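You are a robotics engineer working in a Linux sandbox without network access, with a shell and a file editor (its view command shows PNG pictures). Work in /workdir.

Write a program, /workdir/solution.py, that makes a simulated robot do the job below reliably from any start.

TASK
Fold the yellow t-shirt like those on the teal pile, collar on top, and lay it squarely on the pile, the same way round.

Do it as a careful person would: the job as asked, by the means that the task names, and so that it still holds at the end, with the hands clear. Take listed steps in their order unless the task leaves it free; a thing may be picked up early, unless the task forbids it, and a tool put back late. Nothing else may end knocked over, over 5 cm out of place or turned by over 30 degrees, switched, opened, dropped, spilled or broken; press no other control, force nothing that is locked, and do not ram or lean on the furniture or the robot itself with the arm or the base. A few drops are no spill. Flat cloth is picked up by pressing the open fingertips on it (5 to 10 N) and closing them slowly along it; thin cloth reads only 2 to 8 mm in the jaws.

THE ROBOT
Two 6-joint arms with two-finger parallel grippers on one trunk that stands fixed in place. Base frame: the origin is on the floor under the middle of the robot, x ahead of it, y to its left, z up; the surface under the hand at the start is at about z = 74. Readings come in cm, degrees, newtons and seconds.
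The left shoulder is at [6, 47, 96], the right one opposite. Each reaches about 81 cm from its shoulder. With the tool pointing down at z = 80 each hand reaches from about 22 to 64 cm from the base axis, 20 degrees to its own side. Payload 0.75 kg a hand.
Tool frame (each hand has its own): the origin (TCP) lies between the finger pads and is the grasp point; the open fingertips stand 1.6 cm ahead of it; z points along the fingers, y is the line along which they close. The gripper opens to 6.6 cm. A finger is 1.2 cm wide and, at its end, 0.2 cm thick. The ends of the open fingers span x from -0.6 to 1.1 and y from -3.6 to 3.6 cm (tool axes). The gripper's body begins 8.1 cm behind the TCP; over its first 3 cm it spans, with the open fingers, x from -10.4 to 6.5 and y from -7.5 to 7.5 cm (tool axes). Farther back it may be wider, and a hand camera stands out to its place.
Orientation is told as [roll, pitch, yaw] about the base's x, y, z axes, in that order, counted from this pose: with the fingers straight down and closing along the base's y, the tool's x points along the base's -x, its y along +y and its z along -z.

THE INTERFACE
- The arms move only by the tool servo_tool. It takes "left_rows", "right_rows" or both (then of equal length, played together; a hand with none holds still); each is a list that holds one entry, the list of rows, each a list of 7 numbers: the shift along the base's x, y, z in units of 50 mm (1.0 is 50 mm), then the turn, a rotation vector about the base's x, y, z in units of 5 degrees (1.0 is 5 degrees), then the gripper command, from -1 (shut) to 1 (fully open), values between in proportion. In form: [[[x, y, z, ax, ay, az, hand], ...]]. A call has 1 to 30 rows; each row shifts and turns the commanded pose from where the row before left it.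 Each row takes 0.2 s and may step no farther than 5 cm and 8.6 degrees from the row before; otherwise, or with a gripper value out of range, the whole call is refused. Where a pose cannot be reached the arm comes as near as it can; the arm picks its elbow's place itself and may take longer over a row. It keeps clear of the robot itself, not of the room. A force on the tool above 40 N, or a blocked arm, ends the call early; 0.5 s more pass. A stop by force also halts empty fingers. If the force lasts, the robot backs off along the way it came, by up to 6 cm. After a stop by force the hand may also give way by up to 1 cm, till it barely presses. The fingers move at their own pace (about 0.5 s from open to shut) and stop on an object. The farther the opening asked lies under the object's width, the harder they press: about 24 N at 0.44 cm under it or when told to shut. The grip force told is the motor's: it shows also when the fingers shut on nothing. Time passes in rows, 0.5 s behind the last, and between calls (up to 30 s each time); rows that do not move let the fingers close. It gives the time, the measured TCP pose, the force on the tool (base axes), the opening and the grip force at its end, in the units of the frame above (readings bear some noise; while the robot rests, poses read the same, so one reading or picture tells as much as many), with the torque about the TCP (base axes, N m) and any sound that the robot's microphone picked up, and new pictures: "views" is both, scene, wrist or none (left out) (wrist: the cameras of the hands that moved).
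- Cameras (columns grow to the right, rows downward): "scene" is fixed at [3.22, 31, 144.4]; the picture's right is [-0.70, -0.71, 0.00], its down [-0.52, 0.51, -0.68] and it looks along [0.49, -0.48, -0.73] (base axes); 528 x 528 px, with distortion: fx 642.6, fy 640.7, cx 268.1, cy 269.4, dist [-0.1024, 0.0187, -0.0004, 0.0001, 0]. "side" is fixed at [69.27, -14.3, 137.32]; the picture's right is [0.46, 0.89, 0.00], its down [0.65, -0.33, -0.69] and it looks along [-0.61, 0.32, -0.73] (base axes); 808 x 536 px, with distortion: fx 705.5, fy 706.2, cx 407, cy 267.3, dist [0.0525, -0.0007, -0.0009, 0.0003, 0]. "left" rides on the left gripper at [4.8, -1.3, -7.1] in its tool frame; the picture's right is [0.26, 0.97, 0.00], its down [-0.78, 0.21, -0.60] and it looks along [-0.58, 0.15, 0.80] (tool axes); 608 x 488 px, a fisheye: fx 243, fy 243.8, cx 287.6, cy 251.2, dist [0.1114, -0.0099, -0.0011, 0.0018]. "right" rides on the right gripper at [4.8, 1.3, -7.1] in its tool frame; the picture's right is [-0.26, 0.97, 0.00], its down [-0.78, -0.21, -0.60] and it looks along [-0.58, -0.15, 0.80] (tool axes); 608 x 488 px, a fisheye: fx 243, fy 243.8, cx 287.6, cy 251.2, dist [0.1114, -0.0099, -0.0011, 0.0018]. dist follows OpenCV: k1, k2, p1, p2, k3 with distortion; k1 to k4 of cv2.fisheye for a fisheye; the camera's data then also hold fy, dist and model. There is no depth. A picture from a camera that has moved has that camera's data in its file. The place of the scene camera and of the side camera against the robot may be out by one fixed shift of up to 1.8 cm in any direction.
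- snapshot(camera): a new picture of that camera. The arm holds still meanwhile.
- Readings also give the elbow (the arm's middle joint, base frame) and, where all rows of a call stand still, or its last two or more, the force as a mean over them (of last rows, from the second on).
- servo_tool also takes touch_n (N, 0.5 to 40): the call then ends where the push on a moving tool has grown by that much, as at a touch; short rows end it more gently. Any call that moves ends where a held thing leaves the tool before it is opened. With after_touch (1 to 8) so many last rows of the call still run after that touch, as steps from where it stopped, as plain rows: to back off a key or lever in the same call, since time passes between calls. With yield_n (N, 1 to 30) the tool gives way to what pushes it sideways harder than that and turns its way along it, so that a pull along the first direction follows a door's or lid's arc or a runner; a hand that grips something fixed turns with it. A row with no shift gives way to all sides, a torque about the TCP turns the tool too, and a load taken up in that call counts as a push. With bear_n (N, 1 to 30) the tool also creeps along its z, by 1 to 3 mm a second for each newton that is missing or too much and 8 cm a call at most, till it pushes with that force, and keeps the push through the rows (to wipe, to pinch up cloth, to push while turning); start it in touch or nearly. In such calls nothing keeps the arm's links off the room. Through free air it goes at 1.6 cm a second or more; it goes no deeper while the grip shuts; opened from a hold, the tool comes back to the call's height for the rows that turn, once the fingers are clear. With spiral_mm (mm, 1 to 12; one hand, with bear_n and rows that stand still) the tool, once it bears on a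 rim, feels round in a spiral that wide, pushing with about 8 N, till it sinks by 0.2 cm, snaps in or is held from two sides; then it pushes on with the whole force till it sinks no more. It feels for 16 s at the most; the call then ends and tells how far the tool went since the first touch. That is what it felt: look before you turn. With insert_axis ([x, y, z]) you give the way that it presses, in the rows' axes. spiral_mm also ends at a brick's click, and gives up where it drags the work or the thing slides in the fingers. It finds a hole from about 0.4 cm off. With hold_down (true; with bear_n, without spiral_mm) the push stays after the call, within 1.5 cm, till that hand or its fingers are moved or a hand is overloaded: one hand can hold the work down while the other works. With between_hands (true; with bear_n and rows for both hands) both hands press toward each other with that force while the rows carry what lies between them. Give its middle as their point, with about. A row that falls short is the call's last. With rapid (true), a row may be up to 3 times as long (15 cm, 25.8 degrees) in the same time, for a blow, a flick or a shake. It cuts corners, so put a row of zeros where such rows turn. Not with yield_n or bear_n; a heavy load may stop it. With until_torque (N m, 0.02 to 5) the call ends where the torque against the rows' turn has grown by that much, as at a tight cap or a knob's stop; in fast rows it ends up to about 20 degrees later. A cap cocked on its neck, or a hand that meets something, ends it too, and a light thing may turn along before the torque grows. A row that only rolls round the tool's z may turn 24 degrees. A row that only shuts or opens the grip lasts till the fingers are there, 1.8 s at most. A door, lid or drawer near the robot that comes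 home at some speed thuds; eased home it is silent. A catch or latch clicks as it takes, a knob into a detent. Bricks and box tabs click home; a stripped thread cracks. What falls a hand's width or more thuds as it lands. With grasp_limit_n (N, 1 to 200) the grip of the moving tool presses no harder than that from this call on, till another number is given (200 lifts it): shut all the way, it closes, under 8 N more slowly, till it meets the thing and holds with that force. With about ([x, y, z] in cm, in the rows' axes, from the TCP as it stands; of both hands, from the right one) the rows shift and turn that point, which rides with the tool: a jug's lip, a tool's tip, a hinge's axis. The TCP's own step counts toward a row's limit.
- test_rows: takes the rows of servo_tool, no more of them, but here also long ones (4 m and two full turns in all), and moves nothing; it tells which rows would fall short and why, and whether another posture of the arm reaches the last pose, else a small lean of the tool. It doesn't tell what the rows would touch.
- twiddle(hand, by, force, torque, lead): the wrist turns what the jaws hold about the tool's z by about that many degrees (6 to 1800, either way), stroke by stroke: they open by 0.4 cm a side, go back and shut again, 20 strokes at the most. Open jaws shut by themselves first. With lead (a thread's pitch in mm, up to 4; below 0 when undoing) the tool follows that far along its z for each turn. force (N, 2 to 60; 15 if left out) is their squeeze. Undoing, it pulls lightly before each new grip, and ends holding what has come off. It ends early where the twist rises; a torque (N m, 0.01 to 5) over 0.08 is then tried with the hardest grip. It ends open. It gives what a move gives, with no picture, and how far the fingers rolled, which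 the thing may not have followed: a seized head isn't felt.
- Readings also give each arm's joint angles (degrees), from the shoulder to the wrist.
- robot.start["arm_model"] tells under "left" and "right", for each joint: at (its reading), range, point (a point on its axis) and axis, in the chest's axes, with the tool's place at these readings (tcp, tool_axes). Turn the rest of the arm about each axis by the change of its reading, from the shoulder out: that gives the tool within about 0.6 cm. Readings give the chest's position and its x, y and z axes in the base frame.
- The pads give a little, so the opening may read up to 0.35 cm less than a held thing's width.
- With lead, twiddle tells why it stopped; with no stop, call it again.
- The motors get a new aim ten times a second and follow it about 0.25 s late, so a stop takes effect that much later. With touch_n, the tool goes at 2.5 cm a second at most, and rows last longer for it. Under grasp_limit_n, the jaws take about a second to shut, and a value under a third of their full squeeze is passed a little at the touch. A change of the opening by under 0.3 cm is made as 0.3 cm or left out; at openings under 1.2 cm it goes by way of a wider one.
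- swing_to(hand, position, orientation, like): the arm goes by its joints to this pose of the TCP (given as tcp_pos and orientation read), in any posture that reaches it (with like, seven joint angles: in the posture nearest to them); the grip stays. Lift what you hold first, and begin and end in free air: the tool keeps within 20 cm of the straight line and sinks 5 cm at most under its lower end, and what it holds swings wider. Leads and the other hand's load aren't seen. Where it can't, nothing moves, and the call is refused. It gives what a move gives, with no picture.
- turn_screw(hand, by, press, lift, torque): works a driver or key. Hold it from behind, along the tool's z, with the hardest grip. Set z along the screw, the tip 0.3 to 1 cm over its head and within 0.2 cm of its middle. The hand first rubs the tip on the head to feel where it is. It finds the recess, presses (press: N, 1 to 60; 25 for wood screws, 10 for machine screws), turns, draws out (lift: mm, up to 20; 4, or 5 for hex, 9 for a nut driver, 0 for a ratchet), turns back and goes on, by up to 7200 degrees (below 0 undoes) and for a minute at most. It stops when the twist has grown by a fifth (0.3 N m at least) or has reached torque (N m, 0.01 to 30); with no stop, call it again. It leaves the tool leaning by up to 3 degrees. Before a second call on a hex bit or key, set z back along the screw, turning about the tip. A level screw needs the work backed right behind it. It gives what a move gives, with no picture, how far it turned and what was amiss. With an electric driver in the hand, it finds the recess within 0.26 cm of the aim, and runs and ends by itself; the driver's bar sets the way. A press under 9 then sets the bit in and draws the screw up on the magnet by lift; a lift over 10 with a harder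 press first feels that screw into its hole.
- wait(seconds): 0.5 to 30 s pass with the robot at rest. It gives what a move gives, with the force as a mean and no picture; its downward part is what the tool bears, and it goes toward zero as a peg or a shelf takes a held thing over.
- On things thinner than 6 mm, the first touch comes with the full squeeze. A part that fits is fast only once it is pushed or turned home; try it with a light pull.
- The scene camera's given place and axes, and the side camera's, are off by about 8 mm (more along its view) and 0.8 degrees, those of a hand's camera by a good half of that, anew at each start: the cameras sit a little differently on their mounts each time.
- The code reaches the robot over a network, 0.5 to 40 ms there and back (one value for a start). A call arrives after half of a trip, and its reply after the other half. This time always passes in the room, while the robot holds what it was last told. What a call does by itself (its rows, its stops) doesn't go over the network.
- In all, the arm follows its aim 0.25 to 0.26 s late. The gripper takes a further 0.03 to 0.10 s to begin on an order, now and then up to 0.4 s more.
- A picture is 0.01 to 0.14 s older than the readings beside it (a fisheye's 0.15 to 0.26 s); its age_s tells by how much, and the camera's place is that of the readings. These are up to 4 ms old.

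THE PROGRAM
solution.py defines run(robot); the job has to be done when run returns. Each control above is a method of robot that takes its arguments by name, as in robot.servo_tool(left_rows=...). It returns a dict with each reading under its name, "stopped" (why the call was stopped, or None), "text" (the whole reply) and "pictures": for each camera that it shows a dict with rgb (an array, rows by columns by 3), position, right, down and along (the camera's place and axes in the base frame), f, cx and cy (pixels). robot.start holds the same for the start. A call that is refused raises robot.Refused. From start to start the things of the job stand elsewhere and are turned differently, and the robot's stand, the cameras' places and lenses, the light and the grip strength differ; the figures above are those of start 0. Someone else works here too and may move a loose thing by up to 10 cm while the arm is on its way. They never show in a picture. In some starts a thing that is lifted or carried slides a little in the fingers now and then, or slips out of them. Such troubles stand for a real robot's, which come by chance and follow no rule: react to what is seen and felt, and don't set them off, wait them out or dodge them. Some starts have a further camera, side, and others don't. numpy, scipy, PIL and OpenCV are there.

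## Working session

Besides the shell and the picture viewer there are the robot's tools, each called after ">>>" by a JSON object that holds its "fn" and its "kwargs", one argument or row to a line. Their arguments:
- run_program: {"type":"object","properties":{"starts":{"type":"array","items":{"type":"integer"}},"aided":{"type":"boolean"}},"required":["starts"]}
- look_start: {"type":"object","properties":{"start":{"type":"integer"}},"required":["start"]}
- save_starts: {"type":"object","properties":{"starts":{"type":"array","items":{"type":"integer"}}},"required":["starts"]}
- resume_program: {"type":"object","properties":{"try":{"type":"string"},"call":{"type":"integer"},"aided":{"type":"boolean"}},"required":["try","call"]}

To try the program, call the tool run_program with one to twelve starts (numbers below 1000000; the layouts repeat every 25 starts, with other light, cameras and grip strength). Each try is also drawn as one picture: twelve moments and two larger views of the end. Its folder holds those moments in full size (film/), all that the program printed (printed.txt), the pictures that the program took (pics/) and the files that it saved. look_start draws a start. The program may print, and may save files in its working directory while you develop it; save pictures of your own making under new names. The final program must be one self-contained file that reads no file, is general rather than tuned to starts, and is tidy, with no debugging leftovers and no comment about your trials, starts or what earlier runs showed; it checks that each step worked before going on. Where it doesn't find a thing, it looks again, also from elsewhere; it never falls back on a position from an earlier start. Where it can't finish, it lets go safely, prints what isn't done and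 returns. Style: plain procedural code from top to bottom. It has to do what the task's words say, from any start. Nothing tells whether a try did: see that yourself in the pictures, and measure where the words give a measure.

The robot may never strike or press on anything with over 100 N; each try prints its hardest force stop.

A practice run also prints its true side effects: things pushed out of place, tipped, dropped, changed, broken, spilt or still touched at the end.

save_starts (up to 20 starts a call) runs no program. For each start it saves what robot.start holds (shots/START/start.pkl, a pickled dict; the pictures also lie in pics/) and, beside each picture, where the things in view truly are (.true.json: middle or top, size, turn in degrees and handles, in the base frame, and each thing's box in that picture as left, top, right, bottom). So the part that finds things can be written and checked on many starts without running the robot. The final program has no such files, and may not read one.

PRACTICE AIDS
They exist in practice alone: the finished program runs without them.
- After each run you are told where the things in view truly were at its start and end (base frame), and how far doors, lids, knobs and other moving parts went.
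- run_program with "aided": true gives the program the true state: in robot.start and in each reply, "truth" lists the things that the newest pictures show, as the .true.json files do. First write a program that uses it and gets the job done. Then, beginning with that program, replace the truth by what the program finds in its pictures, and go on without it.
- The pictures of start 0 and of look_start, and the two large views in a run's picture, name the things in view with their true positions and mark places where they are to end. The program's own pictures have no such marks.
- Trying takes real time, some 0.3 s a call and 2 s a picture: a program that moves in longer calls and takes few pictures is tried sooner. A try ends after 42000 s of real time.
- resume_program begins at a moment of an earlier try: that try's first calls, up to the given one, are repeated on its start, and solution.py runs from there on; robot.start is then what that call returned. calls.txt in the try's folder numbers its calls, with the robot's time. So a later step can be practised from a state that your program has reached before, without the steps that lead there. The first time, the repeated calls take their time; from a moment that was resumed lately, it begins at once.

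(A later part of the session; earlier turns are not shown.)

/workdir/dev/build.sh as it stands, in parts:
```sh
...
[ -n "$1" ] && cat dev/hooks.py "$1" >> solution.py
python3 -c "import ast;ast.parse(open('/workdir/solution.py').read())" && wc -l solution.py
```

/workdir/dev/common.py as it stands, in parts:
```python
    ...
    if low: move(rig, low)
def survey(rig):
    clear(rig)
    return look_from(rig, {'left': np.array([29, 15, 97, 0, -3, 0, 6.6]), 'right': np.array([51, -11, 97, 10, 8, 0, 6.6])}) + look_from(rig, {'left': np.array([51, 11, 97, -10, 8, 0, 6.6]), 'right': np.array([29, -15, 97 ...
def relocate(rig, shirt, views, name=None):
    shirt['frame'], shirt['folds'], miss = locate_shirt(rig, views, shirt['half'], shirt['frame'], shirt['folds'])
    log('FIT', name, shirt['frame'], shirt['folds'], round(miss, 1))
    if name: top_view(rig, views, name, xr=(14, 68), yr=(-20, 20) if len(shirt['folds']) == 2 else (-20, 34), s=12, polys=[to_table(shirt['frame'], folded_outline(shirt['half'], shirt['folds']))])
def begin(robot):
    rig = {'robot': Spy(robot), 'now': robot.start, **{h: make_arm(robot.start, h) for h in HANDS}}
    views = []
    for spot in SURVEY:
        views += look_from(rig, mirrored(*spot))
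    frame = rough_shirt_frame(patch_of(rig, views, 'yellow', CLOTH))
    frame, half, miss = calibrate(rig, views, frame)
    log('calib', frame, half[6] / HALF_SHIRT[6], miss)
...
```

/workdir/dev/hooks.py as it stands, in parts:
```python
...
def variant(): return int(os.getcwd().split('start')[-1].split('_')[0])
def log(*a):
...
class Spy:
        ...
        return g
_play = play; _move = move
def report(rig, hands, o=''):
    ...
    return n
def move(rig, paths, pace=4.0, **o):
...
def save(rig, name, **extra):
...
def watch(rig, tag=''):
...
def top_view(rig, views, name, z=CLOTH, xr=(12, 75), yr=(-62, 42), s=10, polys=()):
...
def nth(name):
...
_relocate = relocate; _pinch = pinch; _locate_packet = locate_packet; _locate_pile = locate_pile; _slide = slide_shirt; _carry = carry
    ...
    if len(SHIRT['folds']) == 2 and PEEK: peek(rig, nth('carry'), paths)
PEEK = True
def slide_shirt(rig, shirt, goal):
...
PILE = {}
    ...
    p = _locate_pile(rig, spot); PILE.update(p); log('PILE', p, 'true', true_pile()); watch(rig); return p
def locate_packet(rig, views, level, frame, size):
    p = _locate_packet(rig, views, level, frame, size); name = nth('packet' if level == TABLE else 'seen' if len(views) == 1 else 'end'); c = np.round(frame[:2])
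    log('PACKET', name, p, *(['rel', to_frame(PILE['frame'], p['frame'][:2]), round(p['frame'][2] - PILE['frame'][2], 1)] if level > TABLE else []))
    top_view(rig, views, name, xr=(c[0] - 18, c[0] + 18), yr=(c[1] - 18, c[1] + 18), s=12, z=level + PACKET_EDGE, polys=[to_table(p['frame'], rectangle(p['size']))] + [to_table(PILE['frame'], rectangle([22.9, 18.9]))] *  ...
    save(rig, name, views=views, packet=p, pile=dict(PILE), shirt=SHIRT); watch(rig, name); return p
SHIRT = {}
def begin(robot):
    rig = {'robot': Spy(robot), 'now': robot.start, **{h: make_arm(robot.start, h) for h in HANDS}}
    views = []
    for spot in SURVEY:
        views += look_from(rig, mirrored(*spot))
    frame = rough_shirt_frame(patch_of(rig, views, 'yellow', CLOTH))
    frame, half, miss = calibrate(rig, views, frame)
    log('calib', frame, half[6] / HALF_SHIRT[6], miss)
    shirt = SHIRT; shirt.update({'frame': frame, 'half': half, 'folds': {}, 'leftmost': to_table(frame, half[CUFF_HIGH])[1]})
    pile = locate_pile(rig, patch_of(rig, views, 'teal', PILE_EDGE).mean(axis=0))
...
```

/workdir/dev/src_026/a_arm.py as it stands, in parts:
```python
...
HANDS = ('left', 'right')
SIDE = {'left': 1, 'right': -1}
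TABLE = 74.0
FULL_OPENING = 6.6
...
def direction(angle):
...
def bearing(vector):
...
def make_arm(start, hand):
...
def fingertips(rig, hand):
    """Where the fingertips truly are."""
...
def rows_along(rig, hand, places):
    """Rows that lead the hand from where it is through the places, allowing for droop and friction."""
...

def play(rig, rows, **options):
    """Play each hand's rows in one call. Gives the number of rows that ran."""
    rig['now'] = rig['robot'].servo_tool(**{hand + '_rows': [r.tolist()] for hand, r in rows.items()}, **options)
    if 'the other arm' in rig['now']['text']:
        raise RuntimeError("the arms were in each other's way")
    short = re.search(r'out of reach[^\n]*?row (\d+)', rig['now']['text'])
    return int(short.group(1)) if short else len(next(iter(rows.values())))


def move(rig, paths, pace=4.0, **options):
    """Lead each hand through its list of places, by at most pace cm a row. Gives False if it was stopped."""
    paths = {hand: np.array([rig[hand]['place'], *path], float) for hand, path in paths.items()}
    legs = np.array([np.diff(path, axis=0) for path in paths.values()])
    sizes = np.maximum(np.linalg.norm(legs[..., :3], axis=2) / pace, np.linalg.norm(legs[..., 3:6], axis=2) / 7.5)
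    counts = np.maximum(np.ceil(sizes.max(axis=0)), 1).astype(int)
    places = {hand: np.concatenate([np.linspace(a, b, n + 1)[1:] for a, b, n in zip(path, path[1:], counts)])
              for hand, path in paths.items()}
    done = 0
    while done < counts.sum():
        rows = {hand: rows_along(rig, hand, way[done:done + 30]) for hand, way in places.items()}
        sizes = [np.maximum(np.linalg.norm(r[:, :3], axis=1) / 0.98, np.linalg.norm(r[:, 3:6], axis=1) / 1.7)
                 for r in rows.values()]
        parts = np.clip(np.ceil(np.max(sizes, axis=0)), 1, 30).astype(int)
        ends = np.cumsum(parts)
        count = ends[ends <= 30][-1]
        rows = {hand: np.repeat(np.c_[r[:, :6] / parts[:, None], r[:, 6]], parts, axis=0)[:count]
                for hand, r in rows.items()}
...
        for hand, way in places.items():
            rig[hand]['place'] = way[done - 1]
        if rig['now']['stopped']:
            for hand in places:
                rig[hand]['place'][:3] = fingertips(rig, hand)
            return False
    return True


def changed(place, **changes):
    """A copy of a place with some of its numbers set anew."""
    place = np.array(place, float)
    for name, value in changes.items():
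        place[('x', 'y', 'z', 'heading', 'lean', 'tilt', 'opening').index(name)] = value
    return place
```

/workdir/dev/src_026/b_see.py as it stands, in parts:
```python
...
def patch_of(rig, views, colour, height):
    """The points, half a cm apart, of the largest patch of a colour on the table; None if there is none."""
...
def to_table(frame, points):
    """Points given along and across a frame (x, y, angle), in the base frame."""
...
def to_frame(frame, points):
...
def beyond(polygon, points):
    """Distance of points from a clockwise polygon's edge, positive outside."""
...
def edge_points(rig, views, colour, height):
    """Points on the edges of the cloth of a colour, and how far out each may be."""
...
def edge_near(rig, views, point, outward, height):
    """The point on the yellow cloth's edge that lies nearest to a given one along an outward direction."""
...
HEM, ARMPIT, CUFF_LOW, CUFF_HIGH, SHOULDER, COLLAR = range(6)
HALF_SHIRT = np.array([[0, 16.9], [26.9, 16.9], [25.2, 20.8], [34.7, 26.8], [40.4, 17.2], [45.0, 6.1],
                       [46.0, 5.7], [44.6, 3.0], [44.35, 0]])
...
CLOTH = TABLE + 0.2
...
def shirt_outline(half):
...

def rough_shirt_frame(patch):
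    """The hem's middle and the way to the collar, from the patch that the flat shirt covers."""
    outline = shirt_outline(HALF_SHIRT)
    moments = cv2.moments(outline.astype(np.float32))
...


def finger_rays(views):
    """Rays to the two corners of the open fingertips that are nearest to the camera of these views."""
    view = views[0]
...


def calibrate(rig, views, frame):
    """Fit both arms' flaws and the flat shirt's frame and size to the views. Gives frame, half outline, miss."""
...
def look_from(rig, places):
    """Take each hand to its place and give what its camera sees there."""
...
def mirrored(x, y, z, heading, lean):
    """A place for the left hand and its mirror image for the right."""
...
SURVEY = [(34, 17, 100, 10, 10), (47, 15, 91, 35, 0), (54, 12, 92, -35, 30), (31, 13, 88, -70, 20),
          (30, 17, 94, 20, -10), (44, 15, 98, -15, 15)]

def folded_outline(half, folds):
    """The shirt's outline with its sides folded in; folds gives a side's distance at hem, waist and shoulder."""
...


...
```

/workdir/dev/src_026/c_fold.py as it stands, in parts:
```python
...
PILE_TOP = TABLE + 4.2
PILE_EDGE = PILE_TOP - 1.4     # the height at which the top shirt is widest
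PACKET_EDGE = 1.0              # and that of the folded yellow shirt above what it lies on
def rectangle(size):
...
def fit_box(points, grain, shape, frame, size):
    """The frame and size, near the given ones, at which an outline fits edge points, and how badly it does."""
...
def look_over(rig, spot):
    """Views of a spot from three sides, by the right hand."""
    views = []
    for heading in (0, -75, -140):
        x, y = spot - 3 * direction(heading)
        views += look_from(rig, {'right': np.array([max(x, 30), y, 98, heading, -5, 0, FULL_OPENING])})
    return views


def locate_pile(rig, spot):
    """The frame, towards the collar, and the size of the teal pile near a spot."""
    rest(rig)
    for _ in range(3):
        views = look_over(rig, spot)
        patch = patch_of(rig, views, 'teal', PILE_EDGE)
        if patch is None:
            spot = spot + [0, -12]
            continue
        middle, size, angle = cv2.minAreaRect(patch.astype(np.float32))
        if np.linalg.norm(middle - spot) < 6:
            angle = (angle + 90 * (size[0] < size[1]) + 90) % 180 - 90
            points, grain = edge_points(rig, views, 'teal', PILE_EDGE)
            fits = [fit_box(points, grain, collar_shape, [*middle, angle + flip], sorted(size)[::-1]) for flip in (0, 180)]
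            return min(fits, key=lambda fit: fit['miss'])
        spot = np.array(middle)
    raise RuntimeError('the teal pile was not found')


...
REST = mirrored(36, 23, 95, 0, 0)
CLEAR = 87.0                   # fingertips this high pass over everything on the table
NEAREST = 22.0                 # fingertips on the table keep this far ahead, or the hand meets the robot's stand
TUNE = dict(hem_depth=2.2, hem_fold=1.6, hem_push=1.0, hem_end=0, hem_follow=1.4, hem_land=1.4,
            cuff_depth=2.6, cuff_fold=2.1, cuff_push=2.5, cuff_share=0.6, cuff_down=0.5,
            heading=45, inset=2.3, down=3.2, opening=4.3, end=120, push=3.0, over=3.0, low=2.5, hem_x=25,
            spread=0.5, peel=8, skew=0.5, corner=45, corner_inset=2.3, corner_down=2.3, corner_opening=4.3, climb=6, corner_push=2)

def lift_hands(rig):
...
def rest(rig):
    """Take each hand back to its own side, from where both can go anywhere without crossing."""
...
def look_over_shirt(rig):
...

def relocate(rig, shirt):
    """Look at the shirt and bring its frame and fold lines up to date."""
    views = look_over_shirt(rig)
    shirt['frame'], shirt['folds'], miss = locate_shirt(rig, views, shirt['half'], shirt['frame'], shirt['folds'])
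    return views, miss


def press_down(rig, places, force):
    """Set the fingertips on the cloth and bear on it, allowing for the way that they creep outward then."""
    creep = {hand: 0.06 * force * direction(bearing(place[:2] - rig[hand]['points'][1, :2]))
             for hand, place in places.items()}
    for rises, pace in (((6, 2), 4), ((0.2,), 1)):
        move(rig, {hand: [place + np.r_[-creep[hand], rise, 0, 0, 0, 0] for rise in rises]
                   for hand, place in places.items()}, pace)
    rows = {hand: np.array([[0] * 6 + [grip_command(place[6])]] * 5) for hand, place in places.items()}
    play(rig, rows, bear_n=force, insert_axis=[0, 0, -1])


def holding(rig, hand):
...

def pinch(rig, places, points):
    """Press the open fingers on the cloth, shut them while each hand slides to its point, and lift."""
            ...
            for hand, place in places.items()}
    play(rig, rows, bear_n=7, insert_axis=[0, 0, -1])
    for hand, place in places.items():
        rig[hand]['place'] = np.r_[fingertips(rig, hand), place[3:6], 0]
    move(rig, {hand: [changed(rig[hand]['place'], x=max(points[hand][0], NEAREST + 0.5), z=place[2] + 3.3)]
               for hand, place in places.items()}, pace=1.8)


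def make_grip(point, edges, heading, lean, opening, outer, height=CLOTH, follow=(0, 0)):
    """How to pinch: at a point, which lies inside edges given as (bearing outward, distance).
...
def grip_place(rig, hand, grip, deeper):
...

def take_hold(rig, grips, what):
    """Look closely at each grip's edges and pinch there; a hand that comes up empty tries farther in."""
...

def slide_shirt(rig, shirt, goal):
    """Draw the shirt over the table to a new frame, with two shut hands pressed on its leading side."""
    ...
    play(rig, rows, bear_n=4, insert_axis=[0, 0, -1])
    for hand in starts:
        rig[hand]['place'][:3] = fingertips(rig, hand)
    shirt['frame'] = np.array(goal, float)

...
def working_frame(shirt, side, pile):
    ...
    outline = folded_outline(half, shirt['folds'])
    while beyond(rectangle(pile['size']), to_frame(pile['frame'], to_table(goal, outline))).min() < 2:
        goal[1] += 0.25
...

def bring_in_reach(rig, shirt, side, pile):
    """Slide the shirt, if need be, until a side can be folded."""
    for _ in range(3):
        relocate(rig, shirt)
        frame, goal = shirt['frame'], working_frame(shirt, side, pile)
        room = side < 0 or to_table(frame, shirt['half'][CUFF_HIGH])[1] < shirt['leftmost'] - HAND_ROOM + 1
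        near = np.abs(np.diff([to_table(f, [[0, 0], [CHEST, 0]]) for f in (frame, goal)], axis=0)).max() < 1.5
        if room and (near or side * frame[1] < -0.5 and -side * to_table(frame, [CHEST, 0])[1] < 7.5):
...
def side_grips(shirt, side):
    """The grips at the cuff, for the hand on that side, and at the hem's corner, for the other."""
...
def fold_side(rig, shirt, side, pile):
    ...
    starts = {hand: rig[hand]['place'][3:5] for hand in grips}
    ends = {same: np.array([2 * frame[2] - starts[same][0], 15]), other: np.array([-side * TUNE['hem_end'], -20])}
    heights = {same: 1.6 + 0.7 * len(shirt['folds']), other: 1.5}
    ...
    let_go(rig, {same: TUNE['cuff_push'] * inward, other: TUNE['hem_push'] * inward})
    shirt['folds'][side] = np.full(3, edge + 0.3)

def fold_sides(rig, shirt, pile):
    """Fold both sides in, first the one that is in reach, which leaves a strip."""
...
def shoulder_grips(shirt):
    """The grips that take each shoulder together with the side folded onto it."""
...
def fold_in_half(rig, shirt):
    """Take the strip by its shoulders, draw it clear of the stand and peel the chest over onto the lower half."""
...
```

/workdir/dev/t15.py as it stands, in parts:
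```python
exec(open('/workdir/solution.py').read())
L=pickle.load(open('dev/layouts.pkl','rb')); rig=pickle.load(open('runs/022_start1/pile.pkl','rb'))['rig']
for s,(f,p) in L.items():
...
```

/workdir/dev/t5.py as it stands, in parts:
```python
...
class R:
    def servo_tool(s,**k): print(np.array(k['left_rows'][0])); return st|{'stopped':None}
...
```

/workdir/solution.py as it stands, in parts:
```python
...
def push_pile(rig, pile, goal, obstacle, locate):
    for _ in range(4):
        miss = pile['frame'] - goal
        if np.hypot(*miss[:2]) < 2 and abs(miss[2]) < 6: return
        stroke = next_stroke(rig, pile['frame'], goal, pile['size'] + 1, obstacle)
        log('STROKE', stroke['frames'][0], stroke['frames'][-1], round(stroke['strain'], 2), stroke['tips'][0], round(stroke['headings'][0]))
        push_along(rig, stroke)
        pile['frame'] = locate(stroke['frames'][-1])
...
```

```bash
cd /workdir && python3 - <<'E'
p='src/a_arm.py'; s=open(p).read()
a=s.index('def play('); b=s.index('def changed(')
s=s[:a]+'''def play(rig, rows, **options):
    """Play each hand's rows in one call. Gives the number of rows that ran."""
    rig['now'] = rig['robot'].servo_tool(**{hand + '_rows': [r.tolist()] for hand, r in rows.items()}, **options)
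    last = re.search(r'(?:out of reach[^\\n]*?|stopped in )row (\\d+)', rig['now']['text'])
    return int(last.group(1)) if last else len(next(iter(rows.values())))


def follow(rig, paths, pace, **options):
    """Lead each hand through its list of places, by at most pace cm a row. Gives how many of them were reached."""
    paths = {hand: np.array([rig[hand]['place'], *path], float) for hand, path in paths.items()}
    legs = np.array([np.diff(path, axis=0) for path in paths.values()])
    sizes = np.maximum(np.linalg.norm(legs[..., :3], axis=2) / pace, np.linalg.norm(legs[..., 3:6], axis=2) / 7.5)
    counts = np.maximum(np.ceil(sizes.max(axis=0)), 1).astype(int)
    places = {hand: np.concatenate([np.linspace(a, b, n + 1)[1:] for a, b, n in zip(path, path[1:], counts)])
              for hand, path in paths.items()}
    done = 0
    while done < counts.sum():
        rows = {hand: rows_along(rig, hand, way[done:done + 30]) for hand, way in places.items()}
        sizes = [np.maximum(np.linalg.norm(r[:, :3], axis=1) / 0.98, np.linalg.norm(r[:, 3:6], axis=1) / 1.7)
                 for r in rows.values()]
        parts = np.clip(np.ceil(np.max(sizes, axis=0)), 1, 30).astype(int)
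        ends = np.cumsum(parts)
        count = ends[ends <= 30][-1]
        rows = {hand: np.repeat(np.c_[r[:, :6] / parts[:, None], r[:, 6]], parts, axis=0)[:count]
                for hand, r in rows.items()}
        done += 1 + np.searchsorted(ends, play(rig, rows, **options))
        for hand, way in places.items():
            rig[hand]['place'] = way[done - 1]
        if rig['now']['stopped'] or 'the other arm' in rig['now']['text']:
            settle(rig, places)
            return np.searchsorted(np.cumsum(counts), done)
    return len(counts)


def settle(rig, hands):
    """Take where the fingertips have got to as the place that the hands go on from."""
    for hand in hands:
        rig[hand]['place'] = np.r_[fingertips(rig, hand), rig[hand]['place'][3:]]


def move(rig, paths, pace=4.0, **options):
    """Follow the paths to their end."""
    if follow(rig, paths, pace, **options) < len(next(iter(paths.values()))):
        raise RuntimeError('an arm was stopped on its way')


'''+s[b:]
open(p,'w').write(s)

p='src/b_see.py'; s=open(p).read()
a=s.index('def rough_shirt_frame('); b=s.index('def finger_rays(')
s=s[:a]+'''def rough_frame(patch, outline, angles):
    """The frame, at one of the angles, in which an outline best covers a patch."""
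    moments = cv2.moments(outline.astype(np.float32))
    middle = np.array([moments['m10'], moments['m01']]) / moments['m00']
    frames = [np.r_[patch.mean(axis=0) - to_table(np.array([0, 0, angle]), middle), angle] for angle in angles]
    return min(frames, key=lambda frame: np.maximum(beyond(outline, to_frame(frame, patch[::7])), 0).sum())


'''+s[b:]
a=s.index('def folded_outline(')
s=s[:a]+'''def survey(rig):
    """Look over the table, and measure the arms' flaws against the flat shirt. Gives the shirt and the views."""
    for offset in (0, 0, 12):
        views = [view for x, y, *more in SURVEY for view in look_from(rig, mirrored(x + offset / 2, y + offset, *more))]
        patch = patch_of(rig, views, 'yellow', CLOTH)
        if patch is None:
            continue
        frame, half, miss = calibrate(rig, views, rough_frame(patch, shirt_outline(HALF_SHIRT), range(-180, 180, 5)))
        if miss < 2.5:
            return {'frame': frame, 'half': half, 'folds': {}, 'leftmost': to_table(frame, half[CUFF_HIGH])[1]}, views
    raise RuntimeError('the yellow shirt was not found lying flat')


'''+s[a:]
s+='''

def lies_as_seen(rig, views, outline, height):
    """Whether the yellow edges near the hands are where an outline on the table says."""
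    points, grain = edge_points(rig, views, 'yellow', height)
    near = grain < 0.22
    return near.sum() > 20 and np.percentile(np.abs(beyond(outline, points[near])), 60) < 1.3
'''
open(p,'w').write(s)

p='src/c_fold.py'; s=open(p).read()
s=s.replace("for heading in (0, -75, -140):","for heading in (0, -70, -130):")
s=s.replace('''    rest(rig)
    for _ in range(3):
        views = look_over(rig, spot)
        patch = patch_of(rig, views, 'teal', PILE_EDGE)
        if patch is None:
            spot = spot + [0, -12]
            continue''','''    for _ in range(4):
        views = look_over(rig, spot)
        patch = patch_of(rig, views, 'teal', PILE_EDGE)
        if patch is None:
            spot = np.array([spot[0], max(spot[1] - 15, -60)])
            continue''')
s=s.replace('''    """Views of a spot from three sides, by the right hand."""
    views = []
''','''    """Views of a spot from three sides, by the right hand."""
    lift_hands(rig)
    move(rig, {'left': [REST['left']]})
    views = []
''')
s=s.replace('''            return min(fits, key=lambda fit: fit['miss'])
''','''            pile = min(fits, key=lambda fit: fit['miss'])
            if pile['miss'] < 1.5:
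                return {**pile, 'size': pile['size'] + 1}
''')
a=s.index('def relocate('); b=s.index('def press_down(')
s=s[:a]+'''def relocate(rig, shirt):
    """Look at the shirt, wherever it now lies, and bring its frame and fold lines up to date."""
    for _ in range(3):
        views = look_over_shirt(rig)
        fits = [locate_shirt(rig, views, shirt['half'], shirt['frame'], shirt['folds'])]
        patch = patch_of(rig, views, 'yellow', CLOTH)
        if fits[0][2] > 3 and patch is not None:
            frame = rough_frame(patch, folded_outline(shirt['half'], shirt['folds']), shirt['frame'][2] + np.arange(-45, 46, 5))
            fits.append(locate_shirt(rig, views, shirt['half'], frame, shirt['folds']))
        frame, folds, miss = min(fits, key=lambda fit: fit[2])
        if miss < 8:
            shirt.update(frame=frame, folds=folds, outline=to_table(frame, folded_outline(shirt['half'], folds)))
            return views
    raise RuntimeError('the shirt has lost its shape')


'''+s[b:]
s=s.replace('''    play(rig, rows, bear_n=7, insert_axis=[0, 0, -1])
    for hand, place in places.items():''','''    done = play(rig, rows, bear_n=7, insert_axis=[0, 0, -1])
    if done < 7:
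        play(rig, {hand: r[done:] for hand, r in rows.items()}, bear_n=7, insert_axis=[0, 0, -1])
    for hand, place in places.items():''')
s=s.replace('''    move(rig, {hand: [changed(rig[hand]['place'], x=max(points[hand][0], NEAREST + 0.5), z=place[2] + 3.3)]
               for hand, place in places.items()}, pace=1.8)''','''    follow(rig, {hand: [changed(rig[hand]['place'], x=max(points[hand][0], NEAREST + 0.5), z=place[2] + 3.3)]
                 for hand, place in places.items()}, 1.8)''')
a=s.index('def take_hold('); b=s.index('def slide_shirt(')
s=s[:a]+'''def take_hold(rig, grips, outline):
    """Look closely at each grip's edges and pinch there; a hand that comes up empty tries farther in.

    Gives False, with nothing touched, if the cloth no longer lies within its outline.
    """
    empty = dict(grips)
    for attempt, deeper in enumerate((0, 0.4, 0.8, 0.4, 1.2)):
        views = look_from(rig, {hand: changed(grip_place(rig, hand, grip, deeper), z=CLEAR + 2, opening=FULL_OPENING)
                                for hand, grip in empty.items()})
        height = np.mean([grip['height'] for grip in empty.values()]) + 0.1
        if attempt == 0 and outline is not None and not lies_as_seen(rig, views, outline, height):
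            return False
        for grip in empty.values():
            for angle, distance in grip['edges']:
                edge = edge_near(rig, views, grip['point'] + distance * direction(angle), direction(angle), height)
                grip['point'] = edge - (distance + deeper) * direction(angle)
            grip['deeper'] = deeper
        pinch(rig, {hand: grip_place(rig, hand, grip, deeper) for hand, grip in empty.items()},
              {hand: grip['point'] + grip['follow'] for hand, grip in empty.items()})
        empty = {hand: grip for hand, grip in grips.items() if not holding(rig, hand)}
        if not empty:
            return True
    raise RuntimeError('the cloth could not be picked up')


def carry(rig, paths, pace):
    """Move with the cloth in hand."""
    move(rig, paths, pace)
    if not all(holding(rig, hand) for hand in paths):
        raise RuntimeError('the cloth slipped out of the fingers')


def let_go(rig, pushes):
    """Open the fingers while each hand pushes on, which unrolls what it held, and lift it away."""
    paths = {}
    for hand, push in pushes.items():
        place, push = rig[hand]['place'], np.r_[push, np.zeros(5)]
        paths[hand] = [changed(place + share * push, opening=opening) for share, opening in ((0.3, 1.3), (0.7, 2.6))]
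        paths[hand] += [changed(place + push, opening=2.6), changed(place + push, opening=2.6, z=CLEAR)]
    if follow(rig, paths, 3) < 4:
        for hand in pushes:
            opened = changed(rig[hand]['place'], opening=2.6)
            follow(rig, {hand: [opened, opened, changed(opened, z=CLEAR), REST[hand]]}, 3)


'''+s[b:]
s=s.replace('''    for hand in starts:
        rig[hand]['place'][:3] = fingertips(rig, hand)
    shirt['frame'] = np.array(goal, float)''','''    settle(rig, starts)
    shirt['frame'] = np.array(goal, float)''')
s=s.replace('''    bring_in_reach(rig, shirt, side, pile)
    frame, grips, edge = shirt['frame'], side_grips(shirt, side), pile['size'][1] / 2
    lines = {same: edge + TUNE['cuff_fold'], other: edge + TUNE['hem_fold']}
    radii = {hand: side * to_frame(frame, grip['point'])[1] - lines[hand] for hand, grip in grips.items()}
    rest(rig)
    take_hold(rig, grips, 'the side of the shirt')
''','''    for _ in range(3):
        bring_in_reach(rig, shirt, side, pile)
        frame, grips, edge = shirt['frame'], side_grips(shirt, side), pile['size'][1] / 2
        lines = {same: edge + TUNE['cuff_fold'], other: edge + TUNE['hem_fold']}
        radii = {hand: side * to_frame(frame, grip['point'])[1] - lines[hand] for hand, grip in grips.items()}
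        rest(rig)
        if take_hold(rig, grips, shirt['outline']):
            break
    else:
        raise RuntimeError('the shirt did not stay where it was seen')
''')
s=s.replace("starts[same][0], 15]), other: np.array([-side * TUNE['hem_end'], -20])}","starts[same][0], 8]), other: np.array([-side * TUNE['hem_end'], -12])}")
s=s.replace("shirt['folds'][side] = np.full(3, edge + 0.3)","shirt['folds'][side] = np.full(3, edge - 0.3)")
s=s.replace("hem_fold=1.6","hem_fold=1.0").replace("cuff_fold=2.1","cuff_fold=1.4")
s=s.replace("to_table(goal, outline))).min() < 2:","to_table(goal, outline))).min() < 1.5:")
s=s.replace('''    relocate(rig, shirt)
    grips = shoulder_grips(shirt)
    take_hold(rig, grips, 'the shoulders')
''','''    for _ in range(3):
        relocate(rig, shirt)
        grips = shoulder_grips(shirt)
        if take_hold(rig, grips, shirt['outline']):
            break
    else:
        raise RuntimeError('the shirt did not stay where it was seen')
''')
open(p,'w').write(s)
E
cat > src/d_pile.py <<'E'


# ---------------------------------------------------------------- the folded shirt

WAITING = np.array([53.5, 3.0, 50.0])       # the frame in which the folded shirt waits for the pile
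MEETING = np.array([37.0, -23.0, 30.0])     # and one for the pile, at which both hands can draw the shirt onto it


def locate_packet(rig, views, level, guess):
    """The box of the folded yellow shirt, which lies on a level and is turned about as a guessed box is."""
    patch = patch_of(rig, views, 'yellow', level + PACKET_EDGE)
    if patch is None:
        return None
    points, grain = edge_points(rig, views, 'yellow', level + PACKET_EDGE)
    angle = guess['frame'][2] + (cv2.minAreaRect(patch.astype(np.float32))[2] - guess['frame'][2] + 45) % 90 - 45
    fits = [fit_box(points, grain, rectangle, [*patch.mean(axis=0), a], guess['size']) for a in (guess['frame'][2], angle)]
    return min(fits, key=lambda fit: fit['miss'])


def look_at_packet(rig, guess):
    """The box of the folded shirt on the table, as both hands see it."""
    x, y = guess['frame'][:2]
    for height in (97, 104, 104):
        rest(rig)
        views = [view for ahead, heading in ((-8, 0), (4, -25)) for view in look_from(rig, {
            hand: np.array([np.clip(x + ahead, 30, 58), y + side * 13, height, side * heading, 0, 0, FULL_OPENING])
            for hand, side in SIDE.items()})]
        packet = locate_packet(rig, views, TABLE, guess)
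        if packet and np.linalg.norm(packet['frame'][:2] - [x, y]) < 8:
            return packet
        x, y = packet['frame'][:2] if packet else (44, 0)
    raise RuntimeError('the folded shirt was not found')


def press_and_draw(rig, paths):
    """Press shut fingers on the cloth and draw it along over the table."""
    move(rig, {hand: [changed(path[0], z=CLEAR)] for hand, path in paths.items()})
    press_down(rig, {hand: path[0] for hand, path in paths.items()}, 4)
    settle(rig, paths)
    follow(rig, {hand: [changed(place, z=rig[hand]['place'][2]) for place in path[1:]] for hand, path in paths.items()},
           2.0, bear_n=4, insert_axis=[0, 0, -1])
    settle(rig, paths)
    lift_hands(rig)


def turn_round(rig, packet):
    """Turn and shift the folded shirt to its waiting place, with a hand pressed on either side of its middle."""
    for _ in range(3):
        frames = np.linspace(packet['frame'], WAITING, 20)
        middle = frames[:, 2].mean()
        spot = 8.2 * direction(np.clip(82 - middle, -33, 33))
        press_and_draw(rig, {hand: [np.array([*to_table(frame, side * spot), CLOTH + 0.6, frame[2] - middle - side * 40, 0, 0, 0])
                                    for frame in frames] for hand, side in SIDE.items()})
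        packet = look_at_packet(rig, {**packet, 'frame': WAITING})
        if is_near(packet['frame'], WAITING, 4, 15):
            return packet
    raise RuntimeError('the folded shirt could not be turned round')


def is_near(frame, goal, distance, angle):
    return np.hypot(np.linalg.norm(frame[:2] - goal[:2]) / distance, (frame[2] - goal[2]) / angle) < 1


# ---------------------------------------------------------------- sliding the pile

GYRATION = 8.2                 # mean distance of the pile's underside from its middle
STAND = 19.0                   # the robot's stand ends here


def make_stroke(start, end, size):
    """The even arc on which the two open fingers, set against one side, push the pile from one frame to another.

    Its strain is under 1 if the fingers neither slide along that side nor come near its end.
    """
    angle, chord = end[2] - start[2] + 1e-3, end[:2] - start[:2]
    length = np.linalg.norm(chord) / np.sinc(angle / 360) + 1e-3
    slant = bearing(chord) - start[2] - angle / 2
    way = (90 * round(slant / 90) + 90) % 360 - 90
    slant = np.radians((slant - way + 180) % 360 - 180)
    depth, width = size[::-1] / 2 if way % 180 else size / 2
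    offset = -(depth * np.sin(slant) + GYRATION ** 2 * np.radians(angle) / length) / np.cos(slant)
    shares = np.linspace(0, 1, int(length / 2 + abs(angle) / 6) + 2)
    chords = length * shares * np.sinc(shares * angle / 360)
    frames = np.c_[start[:2] + (chords * direction(bearing(chord) - (1 - shares) * angle / 2)).T, start[2] + shares * angle]
    headings = frames[:, 2] + way
    tips = frames[:, :2] + (np.clip(offset, 4.7 - width, width - 4.7) * direction(headings + 90)
                            - (depth + 0.2) * direction(headings)).T
    return {'frames': frames, 'tips': tips, 'headings': headings, 'length': length + abs(angle) / 6,
            'strain': max(abs(slant) / 0.45, abs(offset) / (width - 2.5))}


def stroke_cost(rig, stroke, size, obstacle):
    """How long and how doubtful a stroke is: strained, near the stand or an obstacle, or hard to reach."""
    frames, tips = stroke['frames'], np.r_[stroke['tips'], [stroke['tips'][0] - 3 * direction(stroke['headings'][0])]]
    nearest = frames[:, 0] - np.abs(direction(frames[:, 2])).T @ size / 2
    faults = [min(STAND + 1, nearest[0]) - nearest.min(), STAND + 8 - tips[:, 0].min(),
              np.linalg.norm(tips - rig['right']['points'][1, :2], axis=1).max() - 54, 10 * (stroke['strain'] - 1)]
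    if obstacle:
        rim = np.r_[rectangle(size), (rectangle(size) + np.roll(rectangle(size), 1, axis=0)) / 2]
        points = np.concatenate([tips] + [to_table(frame, rim) for frame in frames])
        faults.append(2 - beyond(rectangle(obstacle['size']), to_frame(obstacle['frame'], points)).min())
    return 15 + stroke['length'] + 30 * stroke['strain'] + 40 * np.maximum(faults, 0).sum()


def next_stroke(rig, pile, goal, leeway, obstacle):
    """The first stroke of the best way, in one stroke or two, to bring the pile within a leeway of a goal."""
    def cost(*frames):
        strokes = [make_stroke(a, b, pile['size']) for a, b in zip((pile['frame'], *frames), frames)]
        miss = np.linalg.norm((frames[-1] - goal) / leeway)
        return sum(stroke_cost(rig, stroke, pile['size'], obstacle) for stroke in strokes) + 60 * miss ** 2

    chance = np.random.default_rng(0)
    ends = goal + chance.normal(0, 0.3, (2000, 3)) * leeway
    stops = chance.uniform(np.minimum(pile['frame'], goal) - [6, 6, 25], np.maximum(pile['frame'], goal) + [8, 6, 25], (2000, 3))
    ways = [(end,) for end in ends[:300]] + list(zip(stops, (ends + goal) / 2))
    return make_stroke(pile['frame'], min(ways, key=lambda way: cost(*way))[0], pile['size'])


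def push_along(rig, stroke):
    """Push the pile by its lowest shirt with the right hand, back first where the wrist would not turn so far."""
    twists = stroke['headings'] - bearing((stroke['tips'] - rig['right']['points'][1, :2]).T)
    about = 180 * np.sign(twists[0]) if np.abs(twists).max() > 155 else 0
    path = [np.array([*tip, TABLE + 1.1, heading - about, -20 if about else 20, 0, FULL_OPENING])
            for tip, heading in zip(stroke['tips'], stroke['headings'])]
    before, after = (path[end] - np.r_[3 * direction(stroke['headings'][end]), np.zeros(5)] for end in (0, -1))
    move(rig, {'right': [changed(before, z=CLEAR + 2), changed(before, z=PILE_TOP)]})
    follow(rig, {'right': [before, *path, path[-1], after, changed(after, z=CLEAR + 2)]}, 2.0)


def look_at_pile(rig, pile):
    """Bring the pile's frame up to date; once the yellow shirt covers the pile, by way of that."""
    if 'load' not in pile:
        frame = locate_pile(rig, pile['frame'][:2])['frame']
        pile['frame'] = np.r_[frame[:2], pile['frame'][2] + (frame[2] - pile['frame'][2] + 90) % 180 - 90]
        return
    for _ in range(3):
        load = locate_packet(rig, look_over(rig, pile['frame'][:2]), PILE_TOP, pile)
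        if load:
            angle = load['frame'][2] - pile['load'][2]
            pile['frame'] = np.r_[to_table(np.r_[load['frame'][:2], angle], -pile['load'][:2]), angle]
            return
    raise RuntimeError('the pile was lost from sight')


def slide_pile(rig, pile, goal, leeway, obstacle=None):
    """Push the pile, with a look after each stroke, until it is within a leeway (cm, degrees) of a goal."""
    for _ in range(8):
        if is_near(pile['frame'], goal, *leeway):
            return
        stroke = next_stroke(rig, pile, goal, np.r_[leeway[0], leeway], obstacle)
        push_along(rig, stroke)
        pile['frame'] = stroke['frames'][-1]
        look_at_pile(rig, pile)
    raise RuntimeError('the pile could not be slid to its place')


# ---------------------------------------------------------------- onto the pile

def fold_corner_grips(packet):
    """The grips at both ends of the fold."""
    frame, grips = packet['frame'], {}
    for hand, side in SIDE.items():
        inset, down = TUNE['corner_inset'], TUNE['corner_down']
        point = to_table(frame, [down - packet['size'][0] / 2, side * (packet['size'][1] / 2 - inset)])
        edges = [(frame[2] + 180, down), (frame[2] + side * 90, inset), (frame[2] + 180, down)]
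        heading = frame[2] + (TUNE['corner'] - 180 if side > 0 else -TUNE['corner'])
        grips[hand] = make_grip(point, edges, heading, 15 * (side > 0), TUNE['corner_opening'], -1, CLOTH + 0.5)
    return grips


def draw_onto_pile(rig, packet, pile):
    """Take the folded shirt by the ends of its fold and draw it up onto the pile."""
    for _ in range(3):
        grips = fold_corner_grips(packet)
        rest(rig)
        if take_hold(rig, grips, to_table(packet['frame'], rectangle(packet['size']))):
            break
        packet = look_at_packet(rig, packet)
    else:
        raise RuntimeError('the shirt did not stay where it was seen')
    paths = {}
    for hand, side in SIDE.items():
        held = to_frame(packet['frame'], grips[hand]['point']) + [0, side * 0.5]
        heading = grips[hand]['heading'] + pile['frame'][2] - packet['frame'][2]
        stations = ((26, 1.5), (22, TUNE['climb'] - 1), (15, TUNE['climb']), (8, TUNE['climb']), (2, 3), (-TUNE['lag'], 1.8))
        paths[hand] = [np.array([*to_table(pile['frame'], held + [ahead, 0]), PILE_TOP + height, heading,
                                 grips[hand]['lean'], 0, 0]) for ahead, height in stations]
    carry(rig, paths, 2.0)
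    let_go(rig, {hand: TUNE['corner_push'] * direction(pile['frame'][2] + side * (90 + TUNE['corner']))
                 for hand, side in SIDE.items()})
    load = locate_packet(rig, look_over(rig, pile['frame'][:2]), PILE_TOP, {**packet, 'frame': pile['frame']})
    if load is None:
        raise RuntimeError('the shirt was not seen on the pile')
    pile['load'] = np.r_[to_frame(pile['frame'], load['frame'][:2]), load['frame'][2] - pile['frame'][2]]
    return load


# ---------------------------------------------------------------- the job

def do_job(rig, pile):
    shirt, views = survey(rig)
    patch = patch_of(rig, views, 'teal', PILE_EDGE)
    pile.update(locate_pile(rig, REST['right'][:2] if patch is None else patch.mean(axis=0)))
    fold_sides(rig, shirt, pile)
    fold_in_half(rig, shirt)
    guess = {'frame': np.r_[to_table(shirt['frame'], [9, 0]), shirt['frame'][2] + 180], 'size': pile['size']}
    packet = turn_round(rig, look_at_packet(rig, guess))
    look_at_pile(rig, pile)
    pile['home'] = pile['frame'].copy()
    slide_pile(rig, pile, MEETING, (3.5, 15), packet)
    draw_onto_pile(rig, packet, pile)


def run(robot):
    rig = {'robot': robot, 'now': robot.start, **{hand: make_arm(robot.start, hand) for hand in HANDS}}
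    pile = {}
    try:
        do_job(rig, pile)
    except (RuntimeError, robot.Refused) as trouble:
        print('The shirt is not folded and laid on the pile:', trouble)
        let_go(rig, {hand: np.zeros(2) for hand in HANDS if rig[hand]['place'][2] < CLEAR})
    if 'home' in pile:
        nearest = pile['home'][0] - np.abs(direction(pile['home'][2])) @ pile['size'] / 2
        slide_pile(rig, pile, pile['home'] + [np.clip(STAND + 1 - nearest, 0, 1.5), 0, 0], (2.4, 14))
    rest(rig)
E
sed -i 's/climb=6, corner_push=2/climb=6, corner_push=2, lag=1.4/' src/c_fold.py
python3 - <<'E'
p='/workdir/dev/hooks.py'; s=open(p).read()
s=s.replace("_play = play; _move = move","_play = play; _follow = follow")
s=s.replace("""def move(rig, paths, pace=4.0, **o):
    ok = _move(rig, paths, pace, **o); report(rig, paths); return ok""","""def follow(rig, paths, pace, **o):
    n = _follow(rig, paths, pace, **o); report(rig, paths); return n""")
a=s.index("def relocate("); b=s.index("def pinch(")
s=s[:a]+"""_locate_shirt = locate_shirt; _lies = lies_as_seen; _push = push_along; _survey = survey; _run = run
def locate_shirt(*a):
    r = _locate_shirt(*a); log('fit miss', round(r[2], 1)); return r
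def lies_as_seen(rig, views, outline, height):
    points, grain = edge_points(rig, views, 'yellow', height); near = grain < 0.22
    ok = _lies(rig, views, outline, height); log('LIES', ok, near.sum(), np.percentile(np.abs(beyond(outline, points[near])), [50, 60, 80]) if near.any() else ''); return ok
def push_along(rig, stroke):
    log('STROKE', stroke['frames'][0], stroke['frames'][-1], round(stroke['strain'], 2), stroke['tips'][0], round(stroke['headings'][0])); _push(rig, stroke)
def relocate(rig, shirt):
    views = _relocate(rig, shirt); name = nth('top%d_' % len(shirt['folds']))
    top_view(rig, views, name, xr=(14, 70), yr=(-20, 18) if len(shirt['folds']) == 2 else (-34, 34), s=12, z=CLOTH + .2 * len(shirt['folds']), polys=[shirt['outline']])
    log('FIT', name, shirt['frame'], shirt['folds']); save(rig, name, shirt=shirt, views=views, pile=dict(PILE)); return views
"""+s[b:]
s=s.replace("PEEK = True","PEEK = False")
a=s.index("def locate_packet("); b=s.index("SHIRT = {}")
s=s[:a]+"""def locate_packet(rig, views, level, guess):
    p = _locate_packet(rig, views, level, guess); name = nth('packet' if level == TABLE else 'end')
    if p is None: log('PACKET none'); return p
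    c = np.round(p['frame'][:2]); first = name == 'end1'
    log('PACKET', name, p, *(['rel', to_frame(PILE['frame'], p['frame'][:2]), round(p['frame'][2] - PILE['frame'][2], 1)] if first else []))
    top_view(rig, views, name, xr=(c[0] - 18, c[0] + 18), yr=(c[1] - 18, c[1] + 18), s=12, z=level + PACKET_EDGE, polys=[to_table(PILE['frame'], rectangle([22.9, 18.9]))] if first else [to_table(p['frame'], rectangle(p['size']))])
    save(rig, name, views=views, packet=p, pile=dict(PILE), shirt=SHIRT); watch(rig, name); return p
"""+s[b:]
a=s.index("SHIRT = {}")
s=s[:a]+"""SHIRT = {}
def survey(rig):
    shirt, views = _survey(rig); SHIRT.update(shirt); log('calib', shirt['frame']); return SHIRT, views
V = {}
def run(robot):
    import builtins
    TUNE.update(V.get(variant(), {}))
    globals()['print'] = lambda *a, **k: builtins.print(*a, **k) if k else (builtins.print(*a), log('TROUBLE', *a))
    _run(Spy(robot))
"""
open(p,'w').write(s)
E
echo "" > dev/e17.py; dev/build.sh dev/e17.py
cat > dev/t16.py <<'E'
exec(open('/workdir/solution.py').read())
L=pickle.load(open('dev/layouts.pkl','rb')); rig=pickle.load(open('runs/022_start1/pile.pkl','rb'))['rig']
size=np.array([22.9,18.9]); pk={'frame':WAITING,'size':np.array([22,20.])}
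for s,(f,p) in L.items():
    out=[]; t=time.time()
    nearest = p[0] - np.abs(direction(p[2])) @ size / 2; home=p+[np.clip(STAND + 1 - nearest, 0, 1.5), 0, 0]
    pile={'frame':p,'size':size}
    for b,lee,ob in ((MEETING,(3.5,15),pk),(home,(2.4,14),None)):
        S=[]
        while not is_near(pile['frame'],b,*lee) and len(S)<5:
            S.append(next_stroke(rig,pile,b,np.r_[lee[0],lee],ob)); pile['frame']=S[-1]['frames'][-1]
        out.append(' + '.join(f"{k['frames'][-1].round()} s{k['strain']:.2f} f{(stroke_cost(rig,k,size,ob)-15-k['length']-30*k['strain'])/40:.1f}" for k in S))
    print(s,p.round(),' | '.join(out).replace('f-0.0','').replace('f0.0',''),round(time.time()-t,1))
E
python3 dev/t16.py
```

```text
1171 solution.py
0 [ 37. -42.   2.] [ 37. -23.  29.] s0.56  | [ 37. -42.   1.] s0.50  1.6
1 [ 49. -31.   4.] [ 50. -37.  16.] s0.19  + [ 37. -23.  31.] s0.67  | [ 42. -32.   7.] s0.25  + [ 49. -31.   4.] s0.04  3.0
2 [ 40. -40. -19.] [ 37. -23.  31.] s0.42  | [ 40. -40. -18.] s0.30  1.6
3 [ 42. -37.  -1.] [ 37. -23.  31.] s0.40  | [ 42. -36.  -1.] s0.20  1.5
4 [ 35. -32.  -9.] [ 36. -23.  28.] s0.57  | [ 36. -32.  -8.] s0.80  1.4
5 [ 38. -38.   2.] [ 37. -23.  29.] s0.37  | [ 38. -38.   3.] s0.40  1.4
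6 [ 50. -36. -14.] [ 49. -41.  28.] s0.93  + [ 37. -23.  31.] s0.11  | [ 41. -34. -14.] s0.45  + [ 50. -36. -14.] s0.01  3.1
7 [ 39. -39.   9.] [ 37. -23.  29.] s0.47  | [ 39. -39.   8.] s0.41  1.5
8 [ 43. -33.  -7.] [ 37. -23.  29.] s0.74  | [ 43. -33.  -7.] s0.63  1.5
9 [ 47. -40.  29.] [ 37. -23.  29.] s0.00  | [ 47. -40.  30.] s0.01  1.5
10 [ 30. -40.   2.] [ 34. -18.  14.] s0.70  + [ 37. -23.  29.] s0.41  | [ 41. -37.  17.] s0.18  + [ 32. -40.   1.] s0.23  2.9
11 [ 40. -30. -10.] [ 37. -23.  29.] s0.83  | [ 40. -30.  -9.] s0.45  1.5
12 [ 49. -36. -15.] [ 48. -41.  28.] s0.81  + [ 37. -23.  31.] s0.08  | [ 43. -36.   4.] s0.22  + [ 49. -36. -14.] s0.34  3.0
13 [ 36. -35. -19.] [ 37. -23.  31.] s0.39  | [ 36. -35. -18.] s0.73  1.5
14 [ 41. -47.  17.] [ 37. -23.  29.] s0.52  | [ 41. -47.  16.] s0.47  1.5
15 [ 37. -47. -20.] [ 37. -23.  29.] s0.18  | [ 37. -47. -19.] s0.35  1.6
16 [ 42. -33. -20.] [ 37. -23.  29.] s0.91  | [ 41. -33. -20.] s0.63  1.5
17 [ 45. -43. -26.] [ 37. -23.  31.] s0.71  | [ 45. -43. -26.] s0.68  1.7
18 [ 47. -32. -18.] [ 45. -38.  24.] s0.66  + [ 37. -23.  31.] s0.09  | [ 43. -34.  23.] s0.11  + [ 47. -32. -16.] s0.86  3.0
19 [ 36. -32.  35.] [ 39. -37.  33.] s0.03  + [ 37. -23.  29.] s0.79  | [ 40. -29.  35.] s0.17  + [ 36. -32.  34.] s0.03  2.7
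20 [ 51. -40.  21.] [ 37. -23.  31.] s0.54  | [ 51. -40.  22.] s0.52  1.5
21 [ 36. -42.  10.] [ 37. -23.  29.] s0.86  | [ 36. -42.   9.] s0.81  1.5
22 [ 39. -40.  13.] [ 37. -23.  29.] s0.55  | [ 39. -40.  12.] s0.49  1.4
23 [ 41. -47. -13.] [ 37. -23.  31.] s0.26  | [ 41. -47. -12.] s0.21  1.6
24 [ 35. -34. -28.] [ 37. -23.  31.] s0.48  | [ 35. -34. -27.] s0.90  1.5
```

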